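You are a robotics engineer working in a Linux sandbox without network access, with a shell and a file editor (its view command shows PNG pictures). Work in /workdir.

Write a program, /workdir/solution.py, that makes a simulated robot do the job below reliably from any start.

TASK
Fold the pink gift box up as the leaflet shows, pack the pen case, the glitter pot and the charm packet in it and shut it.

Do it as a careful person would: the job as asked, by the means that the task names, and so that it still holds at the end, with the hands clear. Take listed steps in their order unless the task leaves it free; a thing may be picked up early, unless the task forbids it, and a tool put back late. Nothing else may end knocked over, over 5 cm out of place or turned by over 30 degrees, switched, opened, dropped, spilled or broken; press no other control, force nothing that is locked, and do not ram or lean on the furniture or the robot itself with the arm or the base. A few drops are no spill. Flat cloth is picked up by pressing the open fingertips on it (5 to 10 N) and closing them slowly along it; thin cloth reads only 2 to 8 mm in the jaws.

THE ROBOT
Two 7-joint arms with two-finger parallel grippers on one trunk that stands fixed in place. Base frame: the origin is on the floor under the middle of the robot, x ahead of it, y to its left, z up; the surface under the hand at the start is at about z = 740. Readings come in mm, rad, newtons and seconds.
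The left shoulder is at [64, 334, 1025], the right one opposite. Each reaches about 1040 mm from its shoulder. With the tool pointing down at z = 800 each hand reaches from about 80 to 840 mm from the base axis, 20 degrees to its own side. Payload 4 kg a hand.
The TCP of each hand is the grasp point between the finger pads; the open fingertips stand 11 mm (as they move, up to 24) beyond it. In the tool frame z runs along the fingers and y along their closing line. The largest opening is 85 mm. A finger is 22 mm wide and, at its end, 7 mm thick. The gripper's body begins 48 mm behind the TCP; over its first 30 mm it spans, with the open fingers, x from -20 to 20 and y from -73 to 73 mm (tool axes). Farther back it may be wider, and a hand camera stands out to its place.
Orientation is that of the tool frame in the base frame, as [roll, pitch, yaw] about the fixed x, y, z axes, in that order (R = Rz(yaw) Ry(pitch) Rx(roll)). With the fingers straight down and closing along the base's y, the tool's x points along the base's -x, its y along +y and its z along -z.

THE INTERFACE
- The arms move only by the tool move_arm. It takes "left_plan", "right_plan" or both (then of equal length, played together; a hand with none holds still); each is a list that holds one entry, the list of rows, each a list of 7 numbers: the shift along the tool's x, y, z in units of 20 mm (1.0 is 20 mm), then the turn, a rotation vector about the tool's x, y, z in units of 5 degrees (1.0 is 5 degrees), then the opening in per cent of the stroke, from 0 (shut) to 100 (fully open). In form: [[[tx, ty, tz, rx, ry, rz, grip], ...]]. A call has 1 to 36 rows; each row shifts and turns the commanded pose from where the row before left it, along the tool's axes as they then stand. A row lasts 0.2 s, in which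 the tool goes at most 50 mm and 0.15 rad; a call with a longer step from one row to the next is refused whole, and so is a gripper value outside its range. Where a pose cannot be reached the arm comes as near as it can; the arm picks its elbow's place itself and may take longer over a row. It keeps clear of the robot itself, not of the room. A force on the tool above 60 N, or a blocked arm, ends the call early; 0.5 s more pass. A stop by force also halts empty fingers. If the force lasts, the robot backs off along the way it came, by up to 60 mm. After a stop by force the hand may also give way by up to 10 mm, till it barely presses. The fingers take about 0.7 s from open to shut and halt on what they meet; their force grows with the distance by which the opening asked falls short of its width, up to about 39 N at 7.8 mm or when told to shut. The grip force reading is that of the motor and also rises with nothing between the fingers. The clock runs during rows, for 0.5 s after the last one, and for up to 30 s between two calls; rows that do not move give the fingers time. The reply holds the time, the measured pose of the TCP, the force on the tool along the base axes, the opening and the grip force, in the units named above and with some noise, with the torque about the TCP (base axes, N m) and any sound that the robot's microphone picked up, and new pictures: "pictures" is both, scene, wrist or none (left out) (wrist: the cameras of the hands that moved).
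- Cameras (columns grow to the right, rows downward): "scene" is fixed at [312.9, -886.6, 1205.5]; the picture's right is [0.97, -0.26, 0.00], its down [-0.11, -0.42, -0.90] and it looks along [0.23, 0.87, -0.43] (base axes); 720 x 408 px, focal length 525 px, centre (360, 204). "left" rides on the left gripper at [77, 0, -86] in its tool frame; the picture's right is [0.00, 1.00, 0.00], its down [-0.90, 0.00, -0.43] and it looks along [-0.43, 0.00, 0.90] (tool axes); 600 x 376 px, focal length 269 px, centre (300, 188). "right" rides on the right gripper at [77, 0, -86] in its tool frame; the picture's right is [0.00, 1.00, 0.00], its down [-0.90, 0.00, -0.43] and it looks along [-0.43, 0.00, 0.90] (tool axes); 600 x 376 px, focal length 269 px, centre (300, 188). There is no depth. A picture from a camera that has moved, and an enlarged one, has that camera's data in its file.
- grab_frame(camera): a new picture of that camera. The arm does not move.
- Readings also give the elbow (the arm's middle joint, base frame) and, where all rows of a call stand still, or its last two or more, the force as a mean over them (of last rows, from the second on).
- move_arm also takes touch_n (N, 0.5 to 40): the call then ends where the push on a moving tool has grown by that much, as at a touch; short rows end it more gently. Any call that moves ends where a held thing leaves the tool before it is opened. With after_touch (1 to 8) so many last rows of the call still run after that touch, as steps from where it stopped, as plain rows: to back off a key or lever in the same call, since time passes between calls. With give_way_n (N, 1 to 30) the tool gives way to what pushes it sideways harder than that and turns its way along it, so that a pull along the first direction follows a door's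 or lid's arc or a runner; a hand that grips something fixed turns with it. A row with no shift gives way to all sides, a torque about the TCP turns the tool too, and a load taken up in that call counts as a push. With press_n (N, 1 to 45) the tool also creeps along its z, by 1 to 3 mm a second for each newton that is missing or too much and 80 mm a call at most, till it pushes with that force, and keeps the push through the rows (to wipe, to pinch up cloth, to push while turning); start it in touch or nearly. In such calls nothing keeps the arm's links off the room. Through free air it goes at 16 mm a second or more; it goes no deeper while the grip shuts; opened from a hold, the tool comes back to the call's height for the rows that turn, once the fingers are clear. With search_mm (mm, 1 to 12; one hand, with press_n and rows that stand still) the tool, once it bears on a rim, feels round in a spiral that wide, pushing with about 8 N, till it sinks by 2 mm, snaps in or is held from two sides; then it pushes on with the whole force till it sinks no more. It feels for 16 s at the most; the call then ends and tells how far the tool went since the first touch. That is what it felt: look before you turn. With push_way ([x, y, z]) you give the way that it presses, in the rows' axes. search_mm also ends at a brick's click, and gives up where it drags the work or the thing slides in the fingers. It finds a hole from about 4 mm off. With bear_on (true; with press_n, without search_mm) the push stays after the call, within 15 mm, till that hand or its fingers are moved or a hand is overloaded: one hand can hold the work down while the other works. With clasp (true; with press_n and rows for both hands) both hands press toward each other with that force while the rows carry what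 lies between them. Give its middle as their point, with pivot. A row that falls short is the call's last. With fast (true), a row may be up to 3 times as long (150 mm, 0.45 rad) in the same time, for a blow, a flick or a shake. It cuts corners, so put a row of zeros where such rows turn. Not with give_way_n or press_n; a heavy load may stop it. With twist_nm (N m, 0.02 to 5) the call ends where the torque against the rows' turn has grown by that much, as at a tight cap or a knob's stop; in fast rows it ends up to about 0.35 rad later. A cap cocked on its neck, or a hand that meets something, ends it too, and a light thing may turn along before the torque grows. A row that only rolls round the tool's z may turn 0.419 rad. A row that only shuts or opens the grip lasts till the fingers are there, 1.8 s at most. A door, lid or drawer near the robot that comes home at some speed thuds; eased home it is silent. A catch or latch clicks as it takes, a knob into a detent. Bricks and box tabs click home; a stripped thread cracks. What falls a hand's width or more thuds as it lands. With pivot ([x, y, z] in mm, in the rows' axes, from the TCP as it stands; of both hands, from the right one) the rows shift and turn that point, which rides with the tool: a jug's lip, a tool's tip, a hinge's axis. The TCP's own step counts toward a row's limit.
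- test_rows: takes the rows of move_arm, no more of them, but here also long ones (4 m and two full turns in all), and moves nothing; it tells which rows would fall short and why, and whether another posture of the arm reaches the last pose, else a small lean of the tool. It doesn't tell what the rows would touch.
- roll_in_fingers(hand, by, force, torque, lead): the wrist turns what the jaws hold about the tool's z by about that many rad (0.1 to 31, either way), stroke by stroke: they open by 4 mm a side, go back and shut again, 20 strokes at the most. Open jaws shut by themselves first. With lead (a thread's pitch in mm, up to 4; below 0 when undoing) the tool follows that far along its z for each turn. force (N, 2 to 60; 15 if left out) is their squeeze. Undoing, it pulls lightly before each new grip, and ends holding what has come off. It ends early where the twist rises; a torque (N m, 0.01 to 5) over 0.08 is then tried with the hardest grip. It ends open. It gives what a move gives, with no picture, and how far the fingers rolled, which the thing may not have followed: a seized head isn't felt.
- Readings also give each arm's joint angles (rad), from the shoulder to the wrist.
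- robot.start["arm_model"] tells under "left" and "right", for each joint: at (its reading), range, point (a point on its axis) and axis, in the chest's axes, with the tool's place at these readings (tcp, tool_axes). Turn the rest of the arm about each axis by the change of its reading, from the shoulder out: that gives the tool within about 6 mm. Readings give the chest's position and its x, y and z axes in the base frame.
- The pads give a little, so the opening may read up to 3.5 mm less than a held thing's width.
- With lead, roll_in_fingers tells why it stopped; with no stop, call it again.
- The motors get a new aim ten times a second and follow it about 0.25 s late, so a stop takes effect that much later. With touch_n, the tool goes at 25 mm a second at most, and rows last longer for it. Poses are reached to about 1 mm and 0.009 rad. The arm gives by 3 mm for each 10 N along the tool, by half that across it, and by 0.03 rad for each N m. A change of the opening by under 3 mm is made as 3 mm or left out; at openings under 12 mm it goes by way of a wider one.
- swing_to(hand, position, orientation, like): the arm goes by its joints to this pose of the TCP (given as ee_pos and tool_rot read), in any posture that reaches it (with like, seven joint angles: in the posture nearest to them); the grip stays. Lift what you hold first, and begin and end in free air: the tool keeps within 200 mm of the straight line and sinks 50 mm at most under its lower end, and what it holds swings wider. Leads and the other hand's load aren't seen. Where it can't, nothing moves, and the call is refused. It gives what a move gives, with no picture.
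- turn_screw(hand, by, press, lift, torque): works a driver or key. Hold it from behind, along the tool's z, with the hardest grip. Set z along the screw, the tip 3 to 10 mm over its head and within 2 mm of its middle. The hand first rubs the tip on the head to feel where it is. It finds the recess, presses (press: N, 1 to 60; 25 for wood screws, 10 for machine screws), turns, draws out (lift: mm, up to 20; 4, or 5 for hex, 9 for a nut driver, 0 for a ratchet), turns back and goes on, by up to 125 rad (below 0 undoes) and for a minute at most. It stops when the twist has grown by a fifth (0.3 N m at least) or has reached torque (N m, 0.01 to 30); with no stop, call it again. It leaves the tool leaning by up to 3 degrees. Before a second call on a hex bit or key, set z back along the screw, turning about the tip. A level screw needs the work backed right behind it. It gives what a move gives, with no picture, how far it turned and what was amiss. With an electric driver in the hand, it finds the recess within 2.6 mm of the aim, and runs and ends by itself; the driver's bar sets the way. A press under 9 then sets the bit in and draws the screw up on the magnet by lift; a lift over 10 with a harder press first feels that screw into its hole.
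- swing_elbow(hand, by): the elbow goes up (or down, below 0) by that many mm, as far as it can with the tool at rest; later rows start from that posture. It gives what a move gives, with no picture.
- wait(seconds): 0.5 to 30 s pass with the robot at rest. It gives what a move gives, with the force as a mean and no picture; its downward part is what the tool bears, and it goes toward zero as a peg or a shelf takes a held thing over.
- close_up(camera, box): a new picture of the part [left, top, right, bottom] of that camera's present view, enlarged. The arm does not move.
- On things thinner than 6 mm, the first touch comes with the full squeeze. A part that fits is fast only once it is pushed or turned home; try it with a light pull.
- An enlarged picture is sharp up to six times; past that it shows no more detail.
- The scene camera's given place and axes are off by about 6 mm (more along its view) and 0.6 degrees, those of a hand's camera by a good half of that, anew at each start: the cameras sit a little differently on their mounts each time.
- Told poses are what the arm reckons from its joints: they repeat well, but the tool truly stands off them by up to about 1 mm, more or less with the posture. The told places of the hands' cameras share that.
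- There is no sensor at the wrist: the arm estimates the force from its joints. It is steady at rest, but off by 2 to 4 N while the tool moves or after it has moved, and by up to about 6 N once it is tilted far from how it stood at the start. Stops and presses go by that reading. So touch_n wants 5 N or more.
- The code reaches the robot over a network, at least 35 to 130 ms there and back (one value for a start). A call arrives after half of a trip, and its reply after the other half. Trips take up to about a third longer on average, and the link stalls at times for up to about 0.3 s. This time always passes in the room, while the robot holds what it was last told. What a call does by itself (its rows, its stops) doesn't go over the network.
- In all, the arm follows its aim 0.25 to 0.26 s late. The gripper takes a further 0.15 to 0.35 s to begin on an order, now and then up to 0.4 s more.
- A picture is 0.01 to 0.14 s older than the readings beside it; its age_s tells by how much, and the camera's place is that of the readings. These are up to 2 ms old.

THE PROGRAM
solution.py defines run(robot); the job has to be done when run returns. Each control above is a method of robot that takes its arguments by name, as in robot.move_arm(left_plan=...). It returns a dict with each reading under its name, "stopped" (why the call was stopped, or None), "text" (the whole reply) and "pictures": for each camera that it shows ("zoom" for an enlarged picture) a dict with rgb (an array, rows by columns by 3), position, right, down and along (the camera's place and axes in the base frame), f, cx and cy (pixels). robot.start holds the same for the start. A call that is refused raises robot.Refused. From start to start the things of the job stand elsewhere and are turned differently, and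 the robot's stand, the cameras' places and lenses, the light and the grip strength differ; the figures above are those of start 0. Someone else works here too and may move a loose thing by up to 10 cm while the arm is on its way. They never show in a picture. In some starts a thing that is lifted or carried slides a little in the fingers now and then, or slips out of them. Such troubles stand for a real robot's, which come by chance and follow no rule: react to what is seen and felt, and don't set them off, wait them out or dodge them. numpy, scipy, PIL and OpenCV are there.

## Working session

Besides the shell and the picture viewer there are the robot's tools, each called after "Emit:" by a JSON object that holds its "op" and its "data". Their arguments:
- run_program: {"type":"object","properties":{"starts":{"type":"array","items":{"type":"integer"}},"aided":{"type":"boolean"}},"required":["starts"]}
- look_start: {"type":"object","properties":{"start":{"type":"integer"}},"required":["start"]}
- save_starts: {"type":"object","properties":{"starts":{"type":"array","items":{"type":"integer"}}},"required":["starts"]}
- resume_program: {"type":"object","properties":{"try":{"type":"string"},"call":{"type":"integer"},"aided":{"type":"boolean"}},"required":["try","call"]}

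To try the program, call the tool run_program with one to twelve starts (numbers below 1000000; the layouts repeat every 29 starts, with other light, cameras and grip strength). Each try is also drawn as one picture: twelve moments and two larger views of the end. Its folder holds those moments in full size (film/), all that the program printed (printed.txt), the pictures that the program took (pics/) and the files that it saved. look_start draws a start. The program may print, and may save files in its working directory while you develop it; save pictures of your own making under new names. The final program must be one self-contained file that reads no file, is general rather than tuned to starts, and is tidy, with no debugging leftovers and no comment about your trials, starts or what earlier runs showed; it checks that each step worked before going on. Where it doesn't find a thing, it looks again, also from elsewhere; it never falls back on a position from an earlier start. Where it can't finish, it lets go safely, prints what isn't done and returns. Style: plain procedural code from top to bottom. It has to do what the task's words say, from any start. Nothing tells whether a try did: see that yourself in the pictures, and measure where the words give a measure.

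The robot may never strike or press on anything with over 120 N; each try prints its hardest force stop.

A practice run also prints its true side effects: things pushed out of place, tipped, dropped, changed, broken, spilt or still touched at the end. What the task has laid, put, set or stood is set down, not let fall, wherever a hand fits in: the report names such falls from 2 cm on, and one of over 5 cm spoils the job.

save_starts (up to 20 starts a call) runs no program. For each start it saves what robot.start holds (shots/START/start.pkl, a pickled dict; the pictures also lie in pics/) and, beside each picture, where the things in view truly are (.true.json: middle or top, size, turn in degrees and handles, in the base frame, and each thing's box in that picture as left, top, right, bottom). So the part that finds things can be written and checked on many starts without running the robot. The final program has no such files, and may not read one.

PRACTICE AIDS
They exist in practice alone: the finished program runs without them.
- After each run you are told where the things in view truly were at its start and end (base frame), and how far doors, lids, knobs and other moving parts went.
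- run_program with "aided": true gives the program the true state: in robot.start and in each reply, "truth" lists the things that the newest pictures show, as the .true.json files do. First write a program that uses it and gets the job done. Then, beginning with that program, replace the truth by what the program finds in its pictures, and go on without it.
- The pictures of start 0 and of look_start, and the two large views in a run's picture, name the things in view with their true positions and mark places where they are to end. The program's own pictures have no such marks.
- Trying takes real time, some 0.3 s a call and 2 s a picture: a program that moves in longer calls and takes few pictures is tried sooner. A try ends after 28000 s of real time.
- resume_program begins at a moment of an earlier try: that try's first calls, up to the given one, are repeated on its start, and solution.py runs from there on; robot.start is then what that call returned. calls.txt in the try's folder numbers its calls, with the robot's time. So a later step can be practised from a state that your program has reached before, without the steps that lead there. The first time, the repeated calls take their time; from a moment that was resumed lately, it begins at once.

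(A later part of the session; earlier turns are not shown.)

```bash
cd /workdir && ls && wc -l src/*.py && cat src/p1.py
```

```text
dev
final.py
pics
runs
shots
solution.py
src
src_041
src_043
start0
  123 src/p1.py
  282 src/p2.py
  195 src/p3.py
  558 src/p4.py
   56 src/p5.py
 1214 total
"""Fold the pink gift box, pack the pen case, the glitter pot and the charm packet, and shut it.

Lengths are in mm and angles in degrees. The box frame lies on the table under the middle of the
box's base, with u toward the lid, v to the left and z up. A hand is named by its side, +1 or -1.
A pose is the TCP's position, the tool's axes and the opening of the fingers.
"""
import itertools

import cv2
import numpy as np
from scipy.optimize import least_squares
from scipy.spatial.transform import Rotation

LEFT, RIGHT = 1, -1
BOTH = (LEFT, RIGHT)
NAME = {LEFT: "left", RIGHT: "right"}
U, V, Z = np.eye(3)
TABLE = 740.0
CARD = 2.8
STROKE = 85.0

robot = None
reading = {}                                    # the robot's latest reply
aim = {}                                        # each hand's commanded pose
mount = {hand: np.zeros(6) for hand in BOTH}    # how far each hand camera sits off its told place
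box = {"x": 480.0, "y": 0.0, "yaw": 0.0}        # the box's place and the angle of each crease
doubts = []                                     # the angles to try for creases worked on since the last look
items = {}                                      # the place of each thing to be packed


class Trouble(Exception):
    """A step did not work."""


# ---------------------------------------------------------------- geometry

def sin(angle):
    return np.sin(np.radians(angle))


def cos(angle):
    return np.cos(np.radians(angle))


def unit(vector):
    return vector / np.linalg.norm(vector)


def turn(axis, angle):
    return Rotation.from_rotvec(np.radians(angle) * axis).as_matrix()


def heading(angle):
    return cos(angle) * U + sin(angle) * V


def place(thing, points):
    """Points given in a thing's own frame, in the base frame."""
    return np.asarray(points, float) @ turn(Z, thing["yaw"]).T + [thing["x"], thing["y"], TABLE]


def local(thing, points):
    """Points given in the base frame, in a thing's own frame."""
    return (np.asarray(points, float) - place(thing, [0, 0, 0])) @ turn(Z, thing["yaw"])


def strip(start, end, half_width):
    return [(start, -half_width), (end, -half_width), (end, half_width), (start, half_width)]


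def prism(outline, height):
    return np.array([(u, v, z) for z in (0.0, height) for u, v in outline])


def cut_panels():
    """Each panel of the blank: its parent, a point of its crease, the way it extends, its outline."""
    panels = {
        "base": (None, (0, 0), U, strip(-76.7, 76.5, 91.6)),
        "front wall": ("base", (-76.7, 0), -U, strip(-76.7, -124.6, 93.0)),
        "wall top": ("front wall", (-124.6, 0), -U, strip(-124.6, -131.5, 89.0)),
        "inner wall": ("wall top", (-131.5, 0), -U, strip(-131.5, -177.0, 86.0)),
        "back wall": ("base", (76.5, 0), U, strip(76.5, 124.6, 91.5)),
        "lid": ("back wall", (124.6, 0), U, strip(124.6, 267.5, 87.5)),
        "lid flap": ("lid", (267.5, 0), U, [(267.5, -82), (307, -70.5), (307, 70.5), (267.5, 82)]),
    }
    side = [(-73.2, 91.6), (73.2, 91.6), (73.2, 139.6), (-73.2, 139.6)]
    front_ear = [(-73.2, 94), (-132.5, 94), (-132.5, 127), (-113, 137.5), (-73.2, 137.5)]
    back_ear = [(73.2, 95.5), (127.5, 95.5), (127.5, 127.5), (107.5, 137.5), (73.2, 137.5)]
    wing = [(130, 86.7), (137, 102), (147, 111), (175, 127), (245, 127), (260, 86.7)]
    for s, name in NAME.items():
        mirror = np.array([1, s])
        panels[f"{name} side"] = ("base", (0, s * 91.6), s * V, side * mirror)
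        panels[f"{name} front ear"] = (f"{name} side", (-73.2, 0), -U, front_ear * mirror)
        panels[f"{name} back ear"] = (f"{name} side", (73.2, 0), U, back_ear * mirror)
        panels[f"{name} lid wing"] = ("lid", (0, s * 86.7), s * V, wing * mirror)
    return panels


PANELS = cut_panels()

# Each thing to be packed: its colour, and its corners with the width to be gripped along v.
ITEMS = {
    "pen case": ("teal", prism(strip(-77.5, 77.5, 15), 19)),
    "glitter pot": ("purple", prism([(22 * cos(a), 22 * sin(a)) for a in range(0, 360, 30)], 21)),
    "charm packet": ("yellow", prism(strip(-25, 25, 25), 19)),
}

# Where each is to lie in the box, as (u, v).
SPOTS = {"pen case": (44, 0), "glitter pot": (-22, 38), "charm packet": (-22, -33)}


def box_solids(state):
    """The corners of each panel in the box frame, with the creases at the state's angles."""
    frames, solids = {None: (np.eye(3), np.zeros(3))}, []
    for name, (parent, crease_point, way, outline) in PANELS.items():
        axes, shift = frames[parent]
        pivot = np.array([*crease_point, CARD / 2])
        bend = turn(np.cross(way, Z), state.get(name, 0.0))
        frames[name] = (axes @ bend, shift + axes @ (pivot - bend @ pivot))
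        solids.append(prism(outline, CARD) @ frames[name][0].T + frames[name][1])
    return solids
```

```bash
cd /workdir && cat src/p3.py
```

```text
# ---------------------------------------------------------------- moving

def tool(camera, way=U, lean=0.0):
    """Tool axes with the fingers down, the camera toward one side and the wrist leaning toward `way`."""
    z = -cos(lean) * Z - sin(lean) * unit(way)
    x = unit(camera - z * (camera @ z))
    return turn(Z, box["yaw"]) @ np.column_stack([x, np.cross(z, x), z])


def outward(hand, lean=0.0):
    """Tool axes with the camera and the wrist on the hand's own side, clear of the other hand."""
    return tool(hand * V, hand * V, lean)


def tip(point, axes, x=0.0, y=0.0, width=0.0):
    """The pose that brings the place (x, y) of the fingers' end to a point of the box frame."""
    beyond = np.sqrt(57 ** 2 - (width / 2 - 6) ** 2) - 32.7
    return place(box, point) - axes @ [x, y, beyond], axes, width


def against(point, way, axes):
    """The pose in which the shut fingertips, going along `way`, have just reached the point."""
    along = np.abs(turn(Z, box["yaw"]) @ way @ axes)
    return tip(np.asarray(point) - way * (11 * along[0] + 7 * along[1]), axes)


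def shifted(hand, shift=(0, 0, 0), width=None):
    """The hand's commanded pose, shifted along the box frame's axes."""
    position, axes, opening = aim[hand]
    return position + turn(Z, box["yaw"]) @ shift, axes, opening if width is None else width


def measured(hand):
    axes = Rotation.from_euler("xyz", reading[f"{NAME[hand]}_tool_rot"]).as_matrix()
    return np.array(reading[f"{NAME[hand]}_ee_pos"]), axes, aim[hand][2] if hand in aim else STROKE


def force(hand):
    """The force on the tool along the box frame's axes."""
    return np.array(reading[f"{NAME[hand]}_contact_force"]) @ turn(Z, box["yaw"])


def opening(hand):
    return reading[f"{NAME[hand]}_gripper_width"]


def note(reply):
    clicks = reading.get("clicks", 0) + reply["text"].count("click")
    reading.update(reply, clicks=clicks)


def rows_to(hand, poses, step):
    """The rows that take the hand through the poses in straight lines."""
    rows = []
    for goal, goal_axes, width in poses:
        position, axes, _ = aim[hand]
        twist = Rotation.from_matrix(axes.T @ goal_axes).as_rotvec(degrees=True)
        count = int(np.ceil(max(np.linalg.norm(goal - position) / step, np.linalg.norm(twist) / 8, 1)))
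        for _ in range(count):
            shift = axes.T @ (goal - position) / count
            rows.append([*(shift / 20).tolist(), *(twist / count / 5).tolist(), float(100 * width / STROKE)])
            axes = axes @ Rotation.from_rotvec(twist / count, degrees=True).as_matrix()
        aim[hand] = (goal, goal_axes, width)
    return rows


def move_hands(paths, step=40, still=0, **options):
    """Take each hand through its poses, at most `step` a row, and rest for `still` rows."""
    plans = {hand: rows_to(hand, poses, step) for hand, poses in paths.items()}
    length = max(len(rows) for rows in plans.values()) + still
    for rows in plans.values():
        rows += [[0.0] * 6 + rows[-1][6:]] * (length - len(rows))
    for first in range(0, length, 36):
        parts = {f"{NAME[hand]}_plan": [rows[first:first + 36]] for hand, rows in plans.items()}
        note(robot.move_arm(**parts, pictures="none", **options))
        if reading["stopped"] or "out of reach" in reading["text"]:
            aim.update({hand: measured(hand) for hand in plans})
            raise Trouble(f"a move ended early: {reading['stopped'] or 'out of reach'}")


def move(hand, poses, **options):
    move_hands({hand: poses}, **options)


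def wait(seconds):
    note(robot.wait(seconds=seconds))


def arm_tool(hand, joints):
    """The TCP's position and the tool's axes at these joint angles."""
    model = robot.start["arm_model"][NAME[hand]]
    position, axes = np.array(model["tcp"]), np.array(model["tool_axes"]).T
    bends = Rotation.from_rotvec(np.array(model["axis"]) * (joints - model["at"])[:, None]).as_matrix()
    for bend, point in zip(bends[::-1], model["point"][::-1]):
        position, axes = point + bend @ (position - point), bend @ axes
    chest = np.array(robot.start["chest axes"]).T
    return robot.start["chest position"] + chest @ position, chest @ axes


def posture(hand, pose):
    """Joint angles for the pose, elbow up and away from the limits, and how badly they serve."""
    low, high = np.array(robot.start["arm_model"][NAME[hand]]["range"]).T

    def misfit(joints):
        position, axes = arm_tool(hand, joints)
        twist = Rotation.from_matrix(axes @ pose[1].T).as_rotvec()
        strain = ((2 * joints - low - high) / (high - low)) ** 6
        return np.r_[(position - pose[0]) / 10, 30 * twist, 0.3 * joints[2], 0.3 * strain]

    best = min((least_squares(misfit, [0.6, 0.4, 0, 1.5, 0, 1.2, roll], bounds=(low, high), max_nfev=40)
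                for roll in (-2, 2)), key=lambda result: result.cost)
    return best.x, best.cost


def rise(hand, height=130):
    """Draw the hand straight up till its fingertips are that high over the table."""
    lift = TABLE + height + 24 - aim[hand][0][2]
    if lift > 5:
        move(hand, [shifted(hand, lift * Z)])


def travel(hand, pose):
    """Swing the empty hand through free air to a pose high over the table."""
    if np.allclose(np.c_[pose[:2]], np.c_[aim[hand][:2]], atol=0.01) and pose[2] == aim[hand][2]:
        return
    rise(hand)
    if abs(pose[2] - aim[hand][2]) > 1:
        move(hand, [shifted(hand, width=pose[2])])
    try:
        note(robot.swing_to(hand=NAME[hand], position=pose[0].tolist(), like=posture(hand, pose)[0].tolist(),
                            orientation=Rotation.from_matrix(pose[1]).as_euler("xyz").tolist()))
    except robot.Refused as refusal:
        raise Trouble(f"the {NAME[hand]} arm has no way there: {refusal}")
    aim[hand] = pose
    if reading["stopped"]:
        aim[hand] = measured(hand)
        raise Trouble(f"a swing ended early: {reading['stopped']}")


def take_views(hands):
    return [make_view(robot.grab_frame(camera=NAME[hand])["pictures"][NAME[hand]], hand) for hand in hands]


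def go_to_look(hands, u, aside=110):
    """Bring the hands high over their own sides of the box, their cameras on the place u along it."""
    square = turn(Z, -box["yaw"])
    for hand in hands:
        rise(hand)
    for hand in sorted(hands, key=lambda hand: hand * (aim[hand][0][1] - box["y"])):
        travel(hand, tip(u * U + square @ [0, hand * aside, 260], square @ outward(hand, 7 + aside / 14)))


def look(hands, u, aside=110):
    """Find the box anew, from other places too if need be. Tells how far it lies from where it was."""
    before = dict(box)
    for further in (0, -70, 70):
        go_to_look(hands, u + further, aside)
        if locate_box(take_views(hands)):
            return np.linalg.norm(local(before, place(box, [100, 0, 0])) - [100, 0, 0])
    raise Trouble("the box is not to be made out")


def hold(hand, point, axes, push, u):
    """Press the shut fingertips on a point of the box with that force, then look with the other hand."""
    point = np.array(point, float)
    travel(hand, against(point * [1, 1, 0] + 130 * Z, -Z, axes))
    move(hand, [against(point + 6 * Z, -Z, axes)], still=2, touch_n=10)
    rest = force(hand)
    move(hand, [against(point - 9 * Z, -Z, axes)], step=3, still=2)
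    for share in (0.7, 1.0, 1.0):
        correction = 0.5 * (force(hand) - rest - share * push * Z)
        move(hand, [shifted(hand, np.clip(correction, -10, 10))], step=4, still=2)
    if look([-hand], u) > 15:
        raise Trouble("the box has been moved")


def ease_off(hand):
    """Take a holding hand's force off along the way it was put on."""
    move(hand, [(measured(hand)[0] + 6 * Z, *aim[hand][1:])], step=8)


def let_go(hand):
    """Open fingers that hold something, take the hand's force off and lift the hand."""
    if opening(hand) > aim[hand][2] + 1:
        move(hand, [shifted(hand, width=min(opening(hand) + 15, STROKE))], still=4)
    ease_off(hand)
    rise(hand)


def finish_holding(hand, u):
    """Take the working hand away, then the one that holds the box, and look at the result."""
    go_to_look([hand], u)
    let_go(-hand)
    look(BOTH, u)
```

```bash
cd /workdir && cat src/p4.py
```

```text
# ---------------------------------------------------------------- finding things and setting them out

def go_over(hand, x, y, height, camera):
    """Bring a hand over a place given in the base frame, its camera toward that heading."""
    travel(hand, tip(local(box, [x, y, TABLE + height]), tool(heading(camera - box["yaw"]))))


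def survey():
    """Find the blank, and from its outline in several pictures how the hand cameras really sit."""
    pictures = robot.start["pictures"]
    first = [make_view(pictures["scene"])] + [make_view(pictures[NAME[hand]], hand) for hand in BOTH]
    scan_box(first, 260, np.arange(-72, 73, 6) - box["yaw"])
    for _ in range(3):
        go_to_look(BOTH, 60)
        views = take_views(BOTH)
        scan_box(views, 150, range(-40, 41, 4))
        for hand in BOTH:
            go_over(hand, box["x"] - 30, box["y"] + hand * 190, 260, 0)
        views += take_views(BOTH)
        if fit_box(views, calibrate=True):
            return views
    raise Trouble("the flat box is not to be found")


def find_item(name, views):
    """Note the item's place, from the given pictures or else from new ones around the box."""
    near = items.get(name, {"x": box["x"], "y": box["y"], "yaw": 0.0})
    found = spot_item(name, near, 550, views)
    side = LEFT if near["y"] > box["y"] else RIGHT
    lookouts = [(hand, x, box["y"] + hand * y, hand * camera) for hand in (side, -side)
                for x, y, camera in ((400, 280, 0), (520, 250, 0), (470, 260, -60), (330, 330, 20), (480, 380, -30))]
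    for hand, x, y, camera in [(side, near["x"] - 20, near["y"], 0)] * (name in items) + lookouts:
        if not found:
            if np.linalg.norm(aim[-hand][0][:2] - [x, y]) < 280:
                go_to_look([-hand], 0, 300)
            go_over(hand, x, y, 250, camera)
            found = spot_item(name, {**near, "x": x, "y": y}, 400, take_views([hand]))
    if not found:
        raise Trouble(f"the {name} is not to be found")
    items[name] = found


def room(point, but=None):
    """How far a point of the base frame lies beside the nearest item."""
    return min(np.linalg.norm(np.maximum(np.abs(local(state, point)) - ITEMS[name][1].max(axis=0), 0)[:2])
               for name, state in items.items() if name != but)


def clear_lane():
    """The y nearest to the box's at which the fingers have room on both sides of the blank."""
    sides = np.concatenate([place(state, ITEMS[name][1])[:, 1] for name, state in items.items()])
    low = max(sides[sides < box["y"]], default=-np.inf) + 195
    high = min(sides[sides > box["y"]], default=np.inf) - 195
    return np.clip(box["y"], low, high) if low < high else (low + high) / 2


def carry_poses(hand, x, y):
    """The hand's poses while it takes the box along to (x, y) and turns it square to the robot."""
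    position, axes, width = aim[hand]
    count = int(np.hypot(x - box["x"], y - box["y"]) / 8 + abs(box["yaw"]) / 2) + 2
    stages = np.linspace([box["x"], box["y"], box["yaw"]], [x, y, 0.0], count + 1)[1:]
    return [(place({"x": sx, "y": sy, "yaw": yaw}, local(box, position)), turn(Z, yaw - box["yaw"]) @ axes, width)
            for sx, sy, yaw in stages]


def lies_at(x, y):
    return abs(box["x"] - x) < 10 and abs(box["y"] - y) < 15 and abs(box["yaw"]) < 5


def slide_blank(x, y):
    """Take the flat blank lightly by its side edges and slide it to (x, y), square to the robot."""
    if lies_at(x, y):
        return True
    u = max(range(-50, 51, 10), key=lambda u: min(50, *(room(place(box, [u, s * 158, 0])) for s in BOTH)) + u / 20)
    for hand in BOTH:
        travel(hand, tip([u, hand * 156, 130], tool(U)))
    expected = place(box, [100, 0, 0])
    if not fit_box(take_views(BOTH)) or np.linalg.norm(place(box, [100, 0, 0]) - expected) > 15:
        raise Trouble("the blank has been moved")
    move_hands({hand: [tip([u, hand * 156, 50], tool(U))] for hand in BOTH})
    move_hands({hand: [tip([u, hand * 156, 6], tool(U))] for hand in BOTH}, touch_n=10)
    move_hands({hand: [tip([u, hand * v, -1], tool(U)) for v in (156, 144)] for hand in BOTH}, step=4, still=1)
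    move_hands({hand: carry_poses(hand, x, y) for hand in BOTH}, still=1)
    box.update(x=x, y=y, yaw=0.0)
    move_hands({hand: [shifted(hand, hand * 10 * V), shifted(hand, [0, hand * 10, 30])] for hand in BOTH}, step=8)
    look(BOTH, 60)
    return lies_at(x, y)


def slide_tray(x, y):
    """Take the box by its finished front wall and slide it to (x, y), square to the robot."""
    if lies_at(x, y):
        return True
    hand = -near_hand()
    axes = outward(hand)
    travel(hand, tip([-73, 0, 130], axes, width=40))
    move(hand, [tip([-73, 0, 30], axes, width=40)], touch_n=10)
    move(hand, [shifted(hand, width=0)], still=3)
    if opening(hand) < 2:
        raise Trouble("the front wall is not in the fingers")
    move(hand, carry_poses(hand, x, y), still=1)
    move(hand, [shifted(hand, width=40)], still=3)
    box.update(x=x, y=y, yaw=0.0)
    look(BOTH, 100)
    return lies_at(x, y)


# ---------------------------------------------------------------- folding

def near_hand():
    """The hand on whose side the box lies: it has the reach for the far end, the other for the near end."""
    return LEFT if box["y"] > 0 else RIGHT


def finger_at(crease, way, axes, out, up):
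    """The pose with the fingers' side facing a crease, `out` from it along `way`, and their end `up` high."""
    return against(crease + out * way + (up + 7 * abs(axes[2, 1])) * Z, -way, axes)


def bite(hand, crease, way, length, axes):
    """Push the fingertips on a flat panel's edge hard enough to lift it by friction; gives the overlap."""
    move(hand, [finger_at(crease, way, axes, length + 6, 60)])
    move(hand, [finger_at(crease, way, axes, length + 6, 8)], still=2, touch_n=10)
    rest, depth = force(hand), 7.0
    move(hand, [finger_at(crease, way, axes, out, -1.5) for out in (length + 6, length - depth)], step=4, still=2)
    for _ in range(4):
        felt = force(hand) - rest
        missing = 15 - (felt @ way - 0.4 * max(felt[2], 0))
        if missing < 2:
            break
        depth += np.clip(0.6 * missing, 2, 5)
        move(hand, [finger_at(crease, way, axes, length - depth, -1.5)], step=3, still=2)
    return depth


def bend_up(hand, name, along, length, axes, top, dwell):
    """Lift a panel by its edge, bend it to `top` and keep it there, so that the crease takes a set."""
    _, point, way, _ = PANELS[name]
    crease = np.array([*point, 0.0]) + along

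    def swept(radius, angle, beside=0.0):
        return finger_at(crease, way, axes, radius * cos(angle) + beside * sin(angle),
                         radius * sin(angle) + beside * (1 - cos(angle)))

    if box.get(name, 0.0) < 20:
        depth = bite(hand, crease, way, length, axes)
        move(hand, [swept(length - depth, angle) for angle in np.linspace(0, 45, 13)], step=10)
        move(hand, [finger_at(crease, way, axes, length + 4, up) for up in (0.7 * (length - depth), 1)], step=8)
    else:
        move(hand, [finger_at(crease, way, axes, length + 6, up) for up in (60, 1)], step=20)
    move(hand, [swept(length - 10, angle) for angle in np.linspace(2, 90, 16)], step=6)
    over = [swept(length - 10, angle, CARD / 2) for angle in np.linspace(92, top, 2 + int((top - 92) / 9))]
    move(hand, over, step=12)
    wait(dwell)
    move(hand, over[::-1] + [finger_at(crease, way, axes, 28, up) for up in (length - 5, 70)], step=15)


def bend_ear(hand, end, top):
    """Sweep the front (-1) or back (+1) ear of the hand's upright side inward."""
    def swept(angle, radius=40, up=14):
        return tip([end * (73.2 + radius * cos(angle)), hand * (91.6 - radius * sin(angle)), up], outward(hand))

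    move(hand, [swept(-75, 48, 74), swept(-75, 48)])
    move(hand, [swept(angle) for angle in np.linspace(-60, top, 16)], step=15)
    wait(7)
    move(hand, [swept(angle) for angle in np.linspace(top - 15, 45, 6)] + [swept(45, up=74)], step=20)


def fold_side(hand):
    """Stand one side up and turn its two ears in, while the other hand holds the base."""
    side, front_ear, back_ear = (f"{NAME[hand]} {part}" for part in ("side", "front ear", "back ear"))
    ears = [{ear: range(-60, 96, 5)} for ear in (front_ear, back_ear)]
    hold(-hand, [0, -hand * 25, CARD], outward(-hand, 20), 38, 0)
    if box.get(side, 0.0) < 75:
        doubts.extend([{side: range(0, 111, 4)}, *ears])
        travel(hand, tip([0, hand * 150, 130], outward(hand)))
        bend_up(hand, side, 0 * U, 48, outward(hand), 175, 12)
        box.update({side: 88.0, front_ear: -40.0, back_ear: -40.0})
        look([hand], 0)
    if box[side] >= 75:
        doubts.extend(ears)
        travel(hand, tip([0, hand * 150, 130], outward(hand)))
        for ear, end, top in ((front_ear, -1, 140), (back_ear, 1, 138)):
            if box[ear] < 60:
                bend_ear(hand, end, top)
                box[ear] = 92.0
    finish_holding(hand, 0)
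    return box[side] >= 75 and box[front_ear] >= 60 and box[back_ear] >= 60


def raise_front(hand, v):
    """Lift the front wall by the inner wall's edge till it stands and the inner wall points inward."""
    crease, axes = np.array([-76.7, v, 0.0]), tool(U)

    def arc(angles, radii):
        return [finger_at(crease, -U, axes, radius * cos(angle), radius * sin(angle))
                for angle, radius in np.broadcast(angles, radii)]

    travel(hand, tip([-185, v, 130], axes))
    extent = -np.vstack(box_solids(box))[:, 0].min()
    if extent < 135:
        move(hand, [finger_at(crease, -U, axes, 70, up) for up in (60, 3)], step=20)
        move(hand, arc(np.linspace(5, 88, 15), 40), step=8)
        wait(6)
        move(hand, [finger_at(crease, -U, axes, 4, 64)], step=10)
        return
    if box.get("wall top", 0.0) < 15:
        depth = bite(hand, crease, -U, 100.3, axes)
        move(hand, arc(np.r_[0:30:2, 30:59:4], 100.3 - depth), step=12)
        box.update({"front wall": 5.0, "wall top": 24.0})
        move(hand, [finger_at(crease, -U, axes, 108, up) for up in (60, 110)], step=15)
        locate_box(take_views([hand]))
    # The fingers start anew well below the edge, so that they cannot slip off it.
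    angles = np.linspace(3, 114, 32)
    move(hand, [finger_at(crease, -U, axes, 108, up) for up in (60, 5)], step=20)
    move(hand, arc(angles, np.interp(angles, [3, 22, 51], [94, 78, 68])), step=10)


def roll_inner_wall(hand, v):
    """Roll the inner wall down with one open finger while the other keeps the front wall up; pinch both."""
    def inner_pad(u, up, width, lean):
        return tip([u, v, up], tool(hand * V, -U, lean), y=hand * width / 2, width=width)

    def stages(*poses):
        return [inner_pad(*stage) for start, end in zip(poses, poses[1:])
                for stage in np.linspace(start, end, 2 + int(np.abs(np.subtract(end, start)).max() / 4.5))[1:]]

    facing = np.array([sin(156), 0, cos(156)])
    move(hand, [against([-49, v, 61], facing, tool(heading(hand * angle))) for angle in np.linspace(0, 90, 13)])
    move(hand, [inner_pad(-56, 62, width, 0) for width in range(10, 81, 10)], still=2)
    move(hand, stages((-56, 62, 80, 0), (-55, 58, 80, 27), (-45, 58, 39, 27)), still=2)
    move(hand, stages((-45, 58, 39, 27), (-44, 42, 36, 15)), still=1)
    move(hand, stages((-44, 42, 36, 15), (-44, 26, 36, 6), (-49, 12, 33, 0)), still=2)
    move(hand, [inner_pad(-54, 11, 26, 0)], step=3, still=2)
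    for u, width in ((-69, 18), (-71, 10), (-73, 0)):
        move(hand, [(tip([u, v, 11], outward(hand), width=15)[0], outward(hand), width)], step=3, still=3)
    if opening(hand) < 5:
        raise Trouble("the front wall is not in the fingers")


def press_tabs(hand, push):
    """Press on the front wall's top with that force, to drive the tabs into their slots."""
    def over(up):
        return against([-73, hand * 60, up], -Z, outward(hand, 25))

    move(hand, [over(75), over(60)], still=3)
    rest = force(hand)
    for up in range(47, 26, -3):
        move(hand, [over(up)], step=3, still=2)
        if force(hand)[2] - rest[2] > push:
            break
    wait(3)
    move(hand, [over(75)], step=15)


def fold_front():
    """Stand the front wall up and roll the inner wall over the ears till both tabs click home."""
    hand = -near_hand()
    hold(-hand, [35, -hand * 25, CARD], outward(-hand, 25), 38, -40)
    try:
        raise_front(hand, hand * 25)
    finally:
        doubts.append({"front wall": (0, 12, 50, 90), "wall top": (0, 35, 60, 90), "inner wall": (0, 30, 60, 90)})
    roll_inner_wall(hand, hand * 25)
    ease_off(-hand)
    move(-hand, [shifted(-hand, 68 * Z)])
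    for width in (9.3, 8.2, 10.4, 7.5, 11.2):
        # A loose pinch of the right width keeps the tabs over their slots and lets them slide.
        move(hand, [shifted(hand, width=width)], still=4)
        press_tabs(-hand, 36)
        if reading["clicks"] >= 2:
            break
        move(hand, [shifted(hand, width=0)], still=6)
    for width in (16, 34):
        move(hand, [shifted(hand, width=width)], still=3)
    move(hand, [shifted(hand, 70 * Z)], step=10)
    box.update({"front wall": 90.0, "wall top": 90.0, "inner wall": 90.0})
    move(-hand, [shifted(-hand, [0, -hand * 70, 55])])
    look(BOTH, 0)
    return reading["clicks"] >= 2 and box["front wall"] >= 75


def set_crease(hand, name, along, length, axes, way_in, top, dwell, least):
    """Bend a panel of the held lid, further each time, till it rests at the `least` angle or more."""
    for _ in range(3):
        if box.get(name, 0.0) >= least:
            break
        if box.get(name, 0.0) > 20:
            top = min(top + 1.6 * (least + 3 - box[name]), 176)
        doubts.append({name: range(0, 111, 3)})
        travel(hand, tip(way_in[0], axes))
        move(hand, [tip(point, axes) for point in way_in[1:]])
        bend_up(hand, name, along, length, axes, top, dwell)
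        move(hand, [tip(point, axes) for point in way_in[::-1]])
        box[name] = least + 4.0
        look([hand], 170)
    return box[name] >= least


def fold_lid_panels(hand, with_flap):
    """Crease the hand's wing of the lid till it stands, and perhaps the flap, which is left springy."""
    wing = f"{NAME[hand]} lid wing"
    hold(-hand, [190, -hand * 25, CARD], outward(-hand, 20), 40, 170)
    way_in = [(210, hand * 145, 130), (210, hand * 145, 70)]
    done = set_crease(hand, wing, 210 * U, 40.3, outward(hand), way_in, 162, 10, 86)
    if with_flap:
        way_in = [(260, hand * 170, 130), (320, hand * 170, 70)]
        done &= set_crease(hand, "lid flap", hand * 20 * V, 39.5, tool(U, hand * V, 10), way_in, 100, 5, 50)
    doubts.append({wing: range(0, 111, 3)})
    finish_holding(hand, 130)
    return done and box[wing] >= 86


def on_wing(hand, lean, angle, width=0.0):
    """The pose with the fingers astride the hand's wing when the back wall stands at that angle."""
    slope = 0.84 * angle
    point = [76.5 + 48 * cos(angle) + 70 * cos(slope) - 32 * sin(slope), hand * 86.7,
             1.4 + 48 * sin(angle) + 70 * sin(slope) + 32 * cos(slope)]
    return place(box, point), tool(U, U, lean - slope), width


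def lift_lid():
    """Lift the lid by a wing, which breaks the crease of the back wall and spares the lid's own."""
    hand, lean = min(((hand, lean) for hand in BOTH for lean in (4, 14, 24)),
                     key=lambda way: max(posture(way[0], on_wing(*way, angle))[1] for angle in (0, 78)))
    hold(-hand, [-10, -hand * 30, CARD], outward(-hand, 20), 25, 120)
    doubts.append({"back wall": range(0, 70, 2)})
    travel(hand, tip([160, hand * 86.7, 130], tool(U), width=45))
    move(hand, [(place(box, [205, hand * 86.7, 85]), tool(U, U, lean), 45), on_wing(hand, lean, 0, 45)], still=1)
    move(hand, [on_wing(hand, lean, 0)], still=3)
    move(hand, [on_wing(hand, lean, angle) for angle in np.linspace(3, 78, 20)], step=15)
    wait(6)
    move(hand, [on_wing(hand, lean, 78, 45)], still=4)
    move(hand, [shifted(hand, [-15, 0, 60]), (place(box, [120, hand * 150, 230]), tool(U), 45)])
    box["back wall"] = 26.0
    finish_holding(hand, 100)
    return box["back wall"] >= 14


def behind_lid(hand, angle, u=None, v=0):
    """The pose with the fingers' side on the lid's far edge when it stands at that angle, or at (u, v) beside it."""
    return tip([u or 76.5 + 190 * cos(angle), v, max(190 * sin(angle) - 25, 10)], tool(U, hand * V, 10), x=-11)


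def push_lid_up(hand, top):
    """Bring the fingers in from the side, behind the lid and its flap, and push the lid up to that angle."""
    start = box["back wall"]
    behind = np.vstack(box_solids({**box, "lid flap": 45}))[:, 0].max() + 21
    travel(hand, behind_lid(hand, 90, 220, hand * 190))
    move(hand, [behind_lid(hand, start, behind, v) for v in (hand * 170, 0)])
    move(hand, [behind_lid(hand, angle) for angle in np.linspace(start + 3, top, 2 + int((top - start) / 6))], step=15)


def hold_rim(hand):
    """Hold the box by the front wall's outer rim, where the hand is out of the lid's way."""
    hold(hand, [-81, 0, 47], tool(-U, -U, 20), 22, 80)


def stand_back_wall():
    """Push the lid and the back wall past upright, so that they stay raised by themselves."""
    hand = near_hand()
    hold_rim(-hand)
    doubts.append({"back wall": range(0, 100, 2)})
    push_lid_up(hand, 98)
    wait(8)
    move(hand, [behind_lid(hand, angle) for angle in np.linspace(90, 40, 7)], step=30)
    move(hand, [behind_lid(hand, 42, 250, v) for v in (0, hand * 170)] + [behind_lid(hand, 90, 220, hand * 190)])
    box["back wall"] = 44.0
    finish_holding(hand, 80)
    return box["back wall"] >= 30


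# ---------------------------------------------------------------- packing

def grip_turn(name, hand):
    """The heading for the camera and the lean toward it with which the hand best takes the item."""
    state = items[name]
    length, width, _ = ITEMS[name][1].max(axis=0)
    between = 15 if len(ITEMS[name][1]) > 8 else 180 if length > width else 90
    turns = (state["yaw"] + np.arange(0, 360, between) + 180) % 360 - 180
    ease = -hand * 60 if length > width else 0

    def awkwardness(choice):
        camera, lean = choice
        centre = place(state, [0, 0, 4])
        fingers = [centre + side * (width + 16) * heading(camera + 90) for side in BOTH]
        walls = [abs(np.max(np.abs(local(box, finger))[:2] - [74, 92])) - 4 for finger in fingers]
        space = min(*walls, *(room(finger, name) for finger in fingers))
        way = heading(camera - box["yaw"])
        strain = posture(hand, tip(local(box, centre), tool(way, way, lean)))[1]
        return max(22 - space, 0) + abs(camera - ease) / 30 + abs(lean) / 5 + 200 * strain

    return min(((camera, lean) for camera in turns if abs(camera - ease) <= 100 for lean in (0, 18, -18)),
               key=awkwardness)


def gripping(point, camera, lean, width):
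    """The pose with the fingers' lowest corner as high as the point, and their middle over it."""
    way = heading(camera - box["yaw"])
    return tip(point + 11 * abs(sin(lean)) * Z, tool(way, way, lean), width=width)


def pick(name, hand):
    """Look at the item from close by and grip it. Gives the tool's lean."""
    width = 2 * ITEMS[name][1][:, 1].max()

    def over(height, gap):
        return gripping(local(box, place(items[name], height * Z)), camera, lean, gap)

    for _ in range(4):
        camera, lean = grip_turn(name, hand)
        travel(hand, over(150, STROKE))
        views = take_views([hand])
        move(hand, [over(65, STROKE)], still=1)
        views += take_views([hand])
        found = spot_item(name, items[name], 80, views)
        if found and np.hypot(found["x"] - items[name]["x"], found["y"] - items[name]["y"]) < 12:
            break
        move(hand, [over(200, STROKE)], still=1)
        find_item(name, take_views([hand]))
    else:
        raise Trouble(f"the {name} does not keep its place")
    if len(ITEMS[name][1]) == 8:
        camera += (found["yaw"] - camera + 45) % 90 - 45
    items[name] = found
    move(hand, [over(60, width + 22), over(34, width + 22)], still=2)
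    move(hand, [over(5, width + 22)], touch_n=10)
    move(hand, [(*over(5, width)[:2], width - 8)], still=4)
    if abs(opening(hand) - width + 2) > 5:
        raise Trouble(f"the {name} is not in the fingers")
    return lean


def holds(hand):
    return opening(hand) > aim[hand][2] + 2.5


def set_down(hand, pose):
    """Lower what is held till it bears, and let go of it there, unless it met something higher up."""
    try:
        move(hand, [pose], touch_n=8)
    except Trouble:
        if aim[hand][0][2] - pose[0][2] > 14:
            raise
    move(hand, [shifted(hand, width=pose[2] + 17)], still=4)
    move(hand, [shifted(hand, 70 * Z)], step=15)


def carry_in(name, hand, lean):
    """Carry the gripped item in from the side, past the lid's wing, and set it on the box's floor.

    Where that fails, it is put back."""
    length, half_width, _ = ITEMS[name][1].max(axis=0)
    camera = -hand * 90 * (length > half_width)
    origin = aim[hand]

    def at(u, v, height):
        return *gripping(np.array([u, v, 5 + height]), box["yaw"] + camera, lean, 2 * half_width)[:2], origin[2]

    u, v, _ = local(box, place(items[name], [0, 0, 0]))
    way = [shifted(hand, 62 * Z)]
    if abs(v) > 90:
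        way += [shifted(hand, [0, hand * max(190 - abs(v), 0), 62]), at(20, hand * 190, 62)]
    try:
        move(hand, way, step=25, still=1)
        look([-hand], 0, 200)
        way.append(at(*SPOTS[name], 62))
        move(hand, way[-1:], step=25, still=1)
        if not holds(hand):
            raise Trouble(f"the {name} has slipped from the fingers")
        set_down(hand, at(*SPOTS[name], CARD - 1.5))
    except Trouble:
        if holds(hand):
            move(hand, way[::-1], step=25)
            set_down(hand, origin)
        raise
    x, y, _ = place(box, [*SPOTS[name], 0])
    items[name] = {"x": x, "y": y, "yaw": box["yaw"] + camera}


def lies_packed(name):
    """Whether the item lies within the box's walls and leaves room for the lid's wings."""
    corners = local(box, place(items[name], ITEMS[name][1]))
    return np.all(np.abs(corners[:, :2] - [1, 0]) < [73, 83.5])


def pack(name):
    """Put one item at its place on the box's floor, and see that it lies there."""
    hand = LEFT if items[name]["y"] > box["y"] else RIGHT
    go_to_look([-hand], 0, 200)
    carry_in(name, hand, pick(name, hand))
    views = take_views([hand])
    rise(hand, 200)
    views += take_views([hand])
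    if not locate_box(views[1:] + take_views([-hand])):
        look(BOTH, 0)
    find_item(name, views)
    return lies_packed(name)


# ---------------------------------------------------------------- shutting

def on_lid(hand, slope):
    """The pose with the shut fingertips on the lid's outside when it has that slope, the back wall upright."""
    share = np.clip((slope - 95) / 30, 0, 1)
    point = [76.5 + 108 * cos(slope) + 1.4 * sin(slope), 0, 49.4 + 108 * sin(slope) - 1.4 * cos(slope)]
    axes = tool(heading(hand * 90 * share), (1 - share) * hand * V + share * U, 10 + 16 * share)
    return against(point, np.array([-sin(slope), 0, cos(slope)]), axes)


def astride_hinge(hand, slope, u, width=72):
    """The pose with one open finger on the lid at that slope and the other at u, behind the back wall."""
    lean = min(26, 188 - slope)
    reach = width + 7 * (slope + lean < 180)
    up = 49.4 - (1.4 + reach * sin(180 - slope - lean) - (u - 76.5) * sin(slope)) / cos(slope)
    return tip([u, 0, up], tool(hand * V, U, lean), y=hand * width / 2, width=width)


def on_flap(lid, flap):
    """The pose with the fingertips on the flap's outside, for these slopes of the lid and of the flap."""
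    point = [76.5 + 143 * cos(lid) + 26 * cos(flap) + 1.4 * sin(flap), 0,
             49.4 + 143 * sin(lid) + 26 * sin(flap) - 1.4 * cos(flap)]
    return tip(point, tool(-U, -U, 12), x=-11)


def shut_lid():
    """Swing the lid over with one hand, tuck its flap behind the front wall with the other, press it home."""
    rear = near_hand()
    front = -rear
    go_to_look(BOTH, 80)
    hold_rim(front)
    axes = tool(-U, -U, 12)
    doubts.extend([{"back wall": range(10, 91, 10), "lid": range(0, 91, 6)}, {"lid flap": range(48, 91, 6)}])
    push_lid_up(rear, 89)
    move(rear, [on_lid(rear, slope) for slope in np.linspace(95, 128, 14)], step=15, still=1)
    move(rear, [astride_hinge(rear, 128, 19 + 0.9 * width, width) for width in range(8, 73, 8)], still=2)
    move(rear, [astride_hinge(rear, slope, 84) for slope in np.linspace(130, 141, 6)], step=10, still=1)
    ease_off(front)
    move(front, [shifted(front, [-22, 0, 3]), tip([-108, 0, 105], axes, x=-11)], step=10)
    move(rear, [astride_hinge(rear, slope, 84) for slope in np.linspace(143, 160, 9)], step=6)
    move(rear, [astride_hinge(rear, 160, 79)], step=3, still=1)
    move(front, [on_flap(160, slope) for slope in np.linspace(195, 268, 20)], step=10, still=1)
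    move_hands({front: [on_flap(slope, 268 + 0.6 * (slope - 160)) for slope in np.linspace(161, 166, 6)],
                rear: [astride_hinge(rear, slope, 79) for slope in np.linspace(161, 166, 6)]}, still=1)
    move(front, [tip([-66, 0, 50], axes, x=-11)], step=3, still=1)
    move(rear, [astride_hinge(rear, slope, 79) for slope in np.linspace(167, 174, 8)], still=1)
    move(front, [tip([-71, 0, 50], axes, x=-11)], step=3, still=1)
    move(rear, [astride_hinge(rear, slope, 79) for slope in np.linspace(175, 182, 8)], still=1)
    move(front, [shifted(front, [-4, 0, 20]), against([-52, 0, 70], -Z, axes)], step=10)
    move(front, [against([-52, 0, 49], -Z, axes)], step=3, still=2)
    wait(8)
    move(rear, [shifted(rear, shift) for shift in ([10, 0, 8], [45, 0, 20], [45, 0, 100])], step=10)
    move(front, [against([-52, 0, 60], -Z, axes), against([-90, 0, 130], -Z, axes)], step=8)
    box.update({"back wall": 90.0, "lid": 90.0, "lid flap": 88.0})
    look(BOTH, 0)
    return box["back wall"] + box["lid"] >= 172
```

```bash
cd /workdir && cat src/p5.py && cat dev/res.py && cat dev/x2.py && cat dev/mk.sh
```

```text
# ---------------------------------------------------------------- the job

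def attempt(what, step, *arguments):
    """Do a step, and do it again from a fresh look until its own check passes."""
    for _ in range(3):
        try:
            if step(*arguments):
                return
            print(f"{what}: not right yet")
        except Trouble as trouble:
            print(f"{what}: {trouble}")
            clear_hands()
            look(BOTH, 60)
    raise Trouble(f"could not {what}")


def clear_hands():
    """Let go with both hands and lift them, as far as that can be done."""
    for hand in BOTH:
        try:
            let_go(hand)
            rise(hand, 200)
        except Trouble as trouble:
            print(f"the {NAME[hand]} hand could not be lifted clear: {trouble}")


def run(the_robot):
    global robot
    robot = the_robot
    note(robot.start)
    aim.update({hand: measured(hand) for hand in BOTH})
    try:
        views = survey()
        edge = table_edge(views)
        for name in ITEMS:
            find_item(name, views[2:])
        farthest = place(box, np.vstack(box_solids(box)))[:, 0].max()
        lane = clear_lane()
        attempt("set the blank square", slide_blank, max(min(445, farthest - 310), edge + 195), lane)
        for hand in (RIGHT, LEFT):
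            attempt(f"fold the {NAME[hand]} side and its ears", fold_side, hand)
        attempt("fold the front wall", fold_front)
        near = max(min(415, farthest - 340), edge + 80), lane
        attempt("draw the box nearer", slide_tray, *near)
        hand = near_hand()
        attempt("crease one wing of the lid", fold_lid_panels, -hand, False)
        attempt("crease the other wing and the flap", fold_lid_panels, hand, True)
        attempt("lift the lid", lift_lid)
        attempt("stand the back wall up", stand_back_wall)
        for name in ITEMS:
            attempt(f"pack the {name}", pack, name)
        attempt("set the box square", slide_tray, *near)
        attempt("shut the lid", shut_lid)
    except Trouble as trouble:
        print(f"Not done: {trouble}")
        clear_hands()
# ---- resume helper
def restore(the_robot,run,n=None,step=None):
    global robot
    robot=the_robot
    first=_pk.load(open('/workdir/shots/12/start.pkl','rb'))
    for k in('arm_model','chest position','chest axes'):
        if k not in robot.start: robot.start[k]=first[k]
    note(robot.start)
    d=_pk.load(open(f'/workdir/runs/{run}/'+(f'v{n:03d}.pkl' if n else f'state_{step}.pkl'),'rb'))
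    box.clear(); box.update(d['box']); mount.update(d['mount']); items.update(d.get('items',{}))
    for h in BOTH: aim[h]=(*measured(h)[:2],max(0,round(opening(h)-0.3)) if opening(h)>3 else 0.0)
    if 'aim' in d: aim.update(d['aim']); doubts.extend(d['doubts']); reading['clicks']=d['clicks']
def guarded(f,*a):
    try: print('RESULT',f(*a))
    except Trouble as t: print('TROUBLE',t); _snap('trouble'); clear_hands()
_SNAP=('roll_inner_wall','raise_front')
def run(r):
    restore(r,'043_start6',13); guarded(fold_front)
cd /workdir; cat src/p[1-9].py > final.py
if [ "$1" = final ]; then cp final.py solution.py; else cat final.py dev/truth.py dev/hooks.py $@ > solution.py; fi
python3 -c "import ast;ast.parse(open('solution.py').read())"
```

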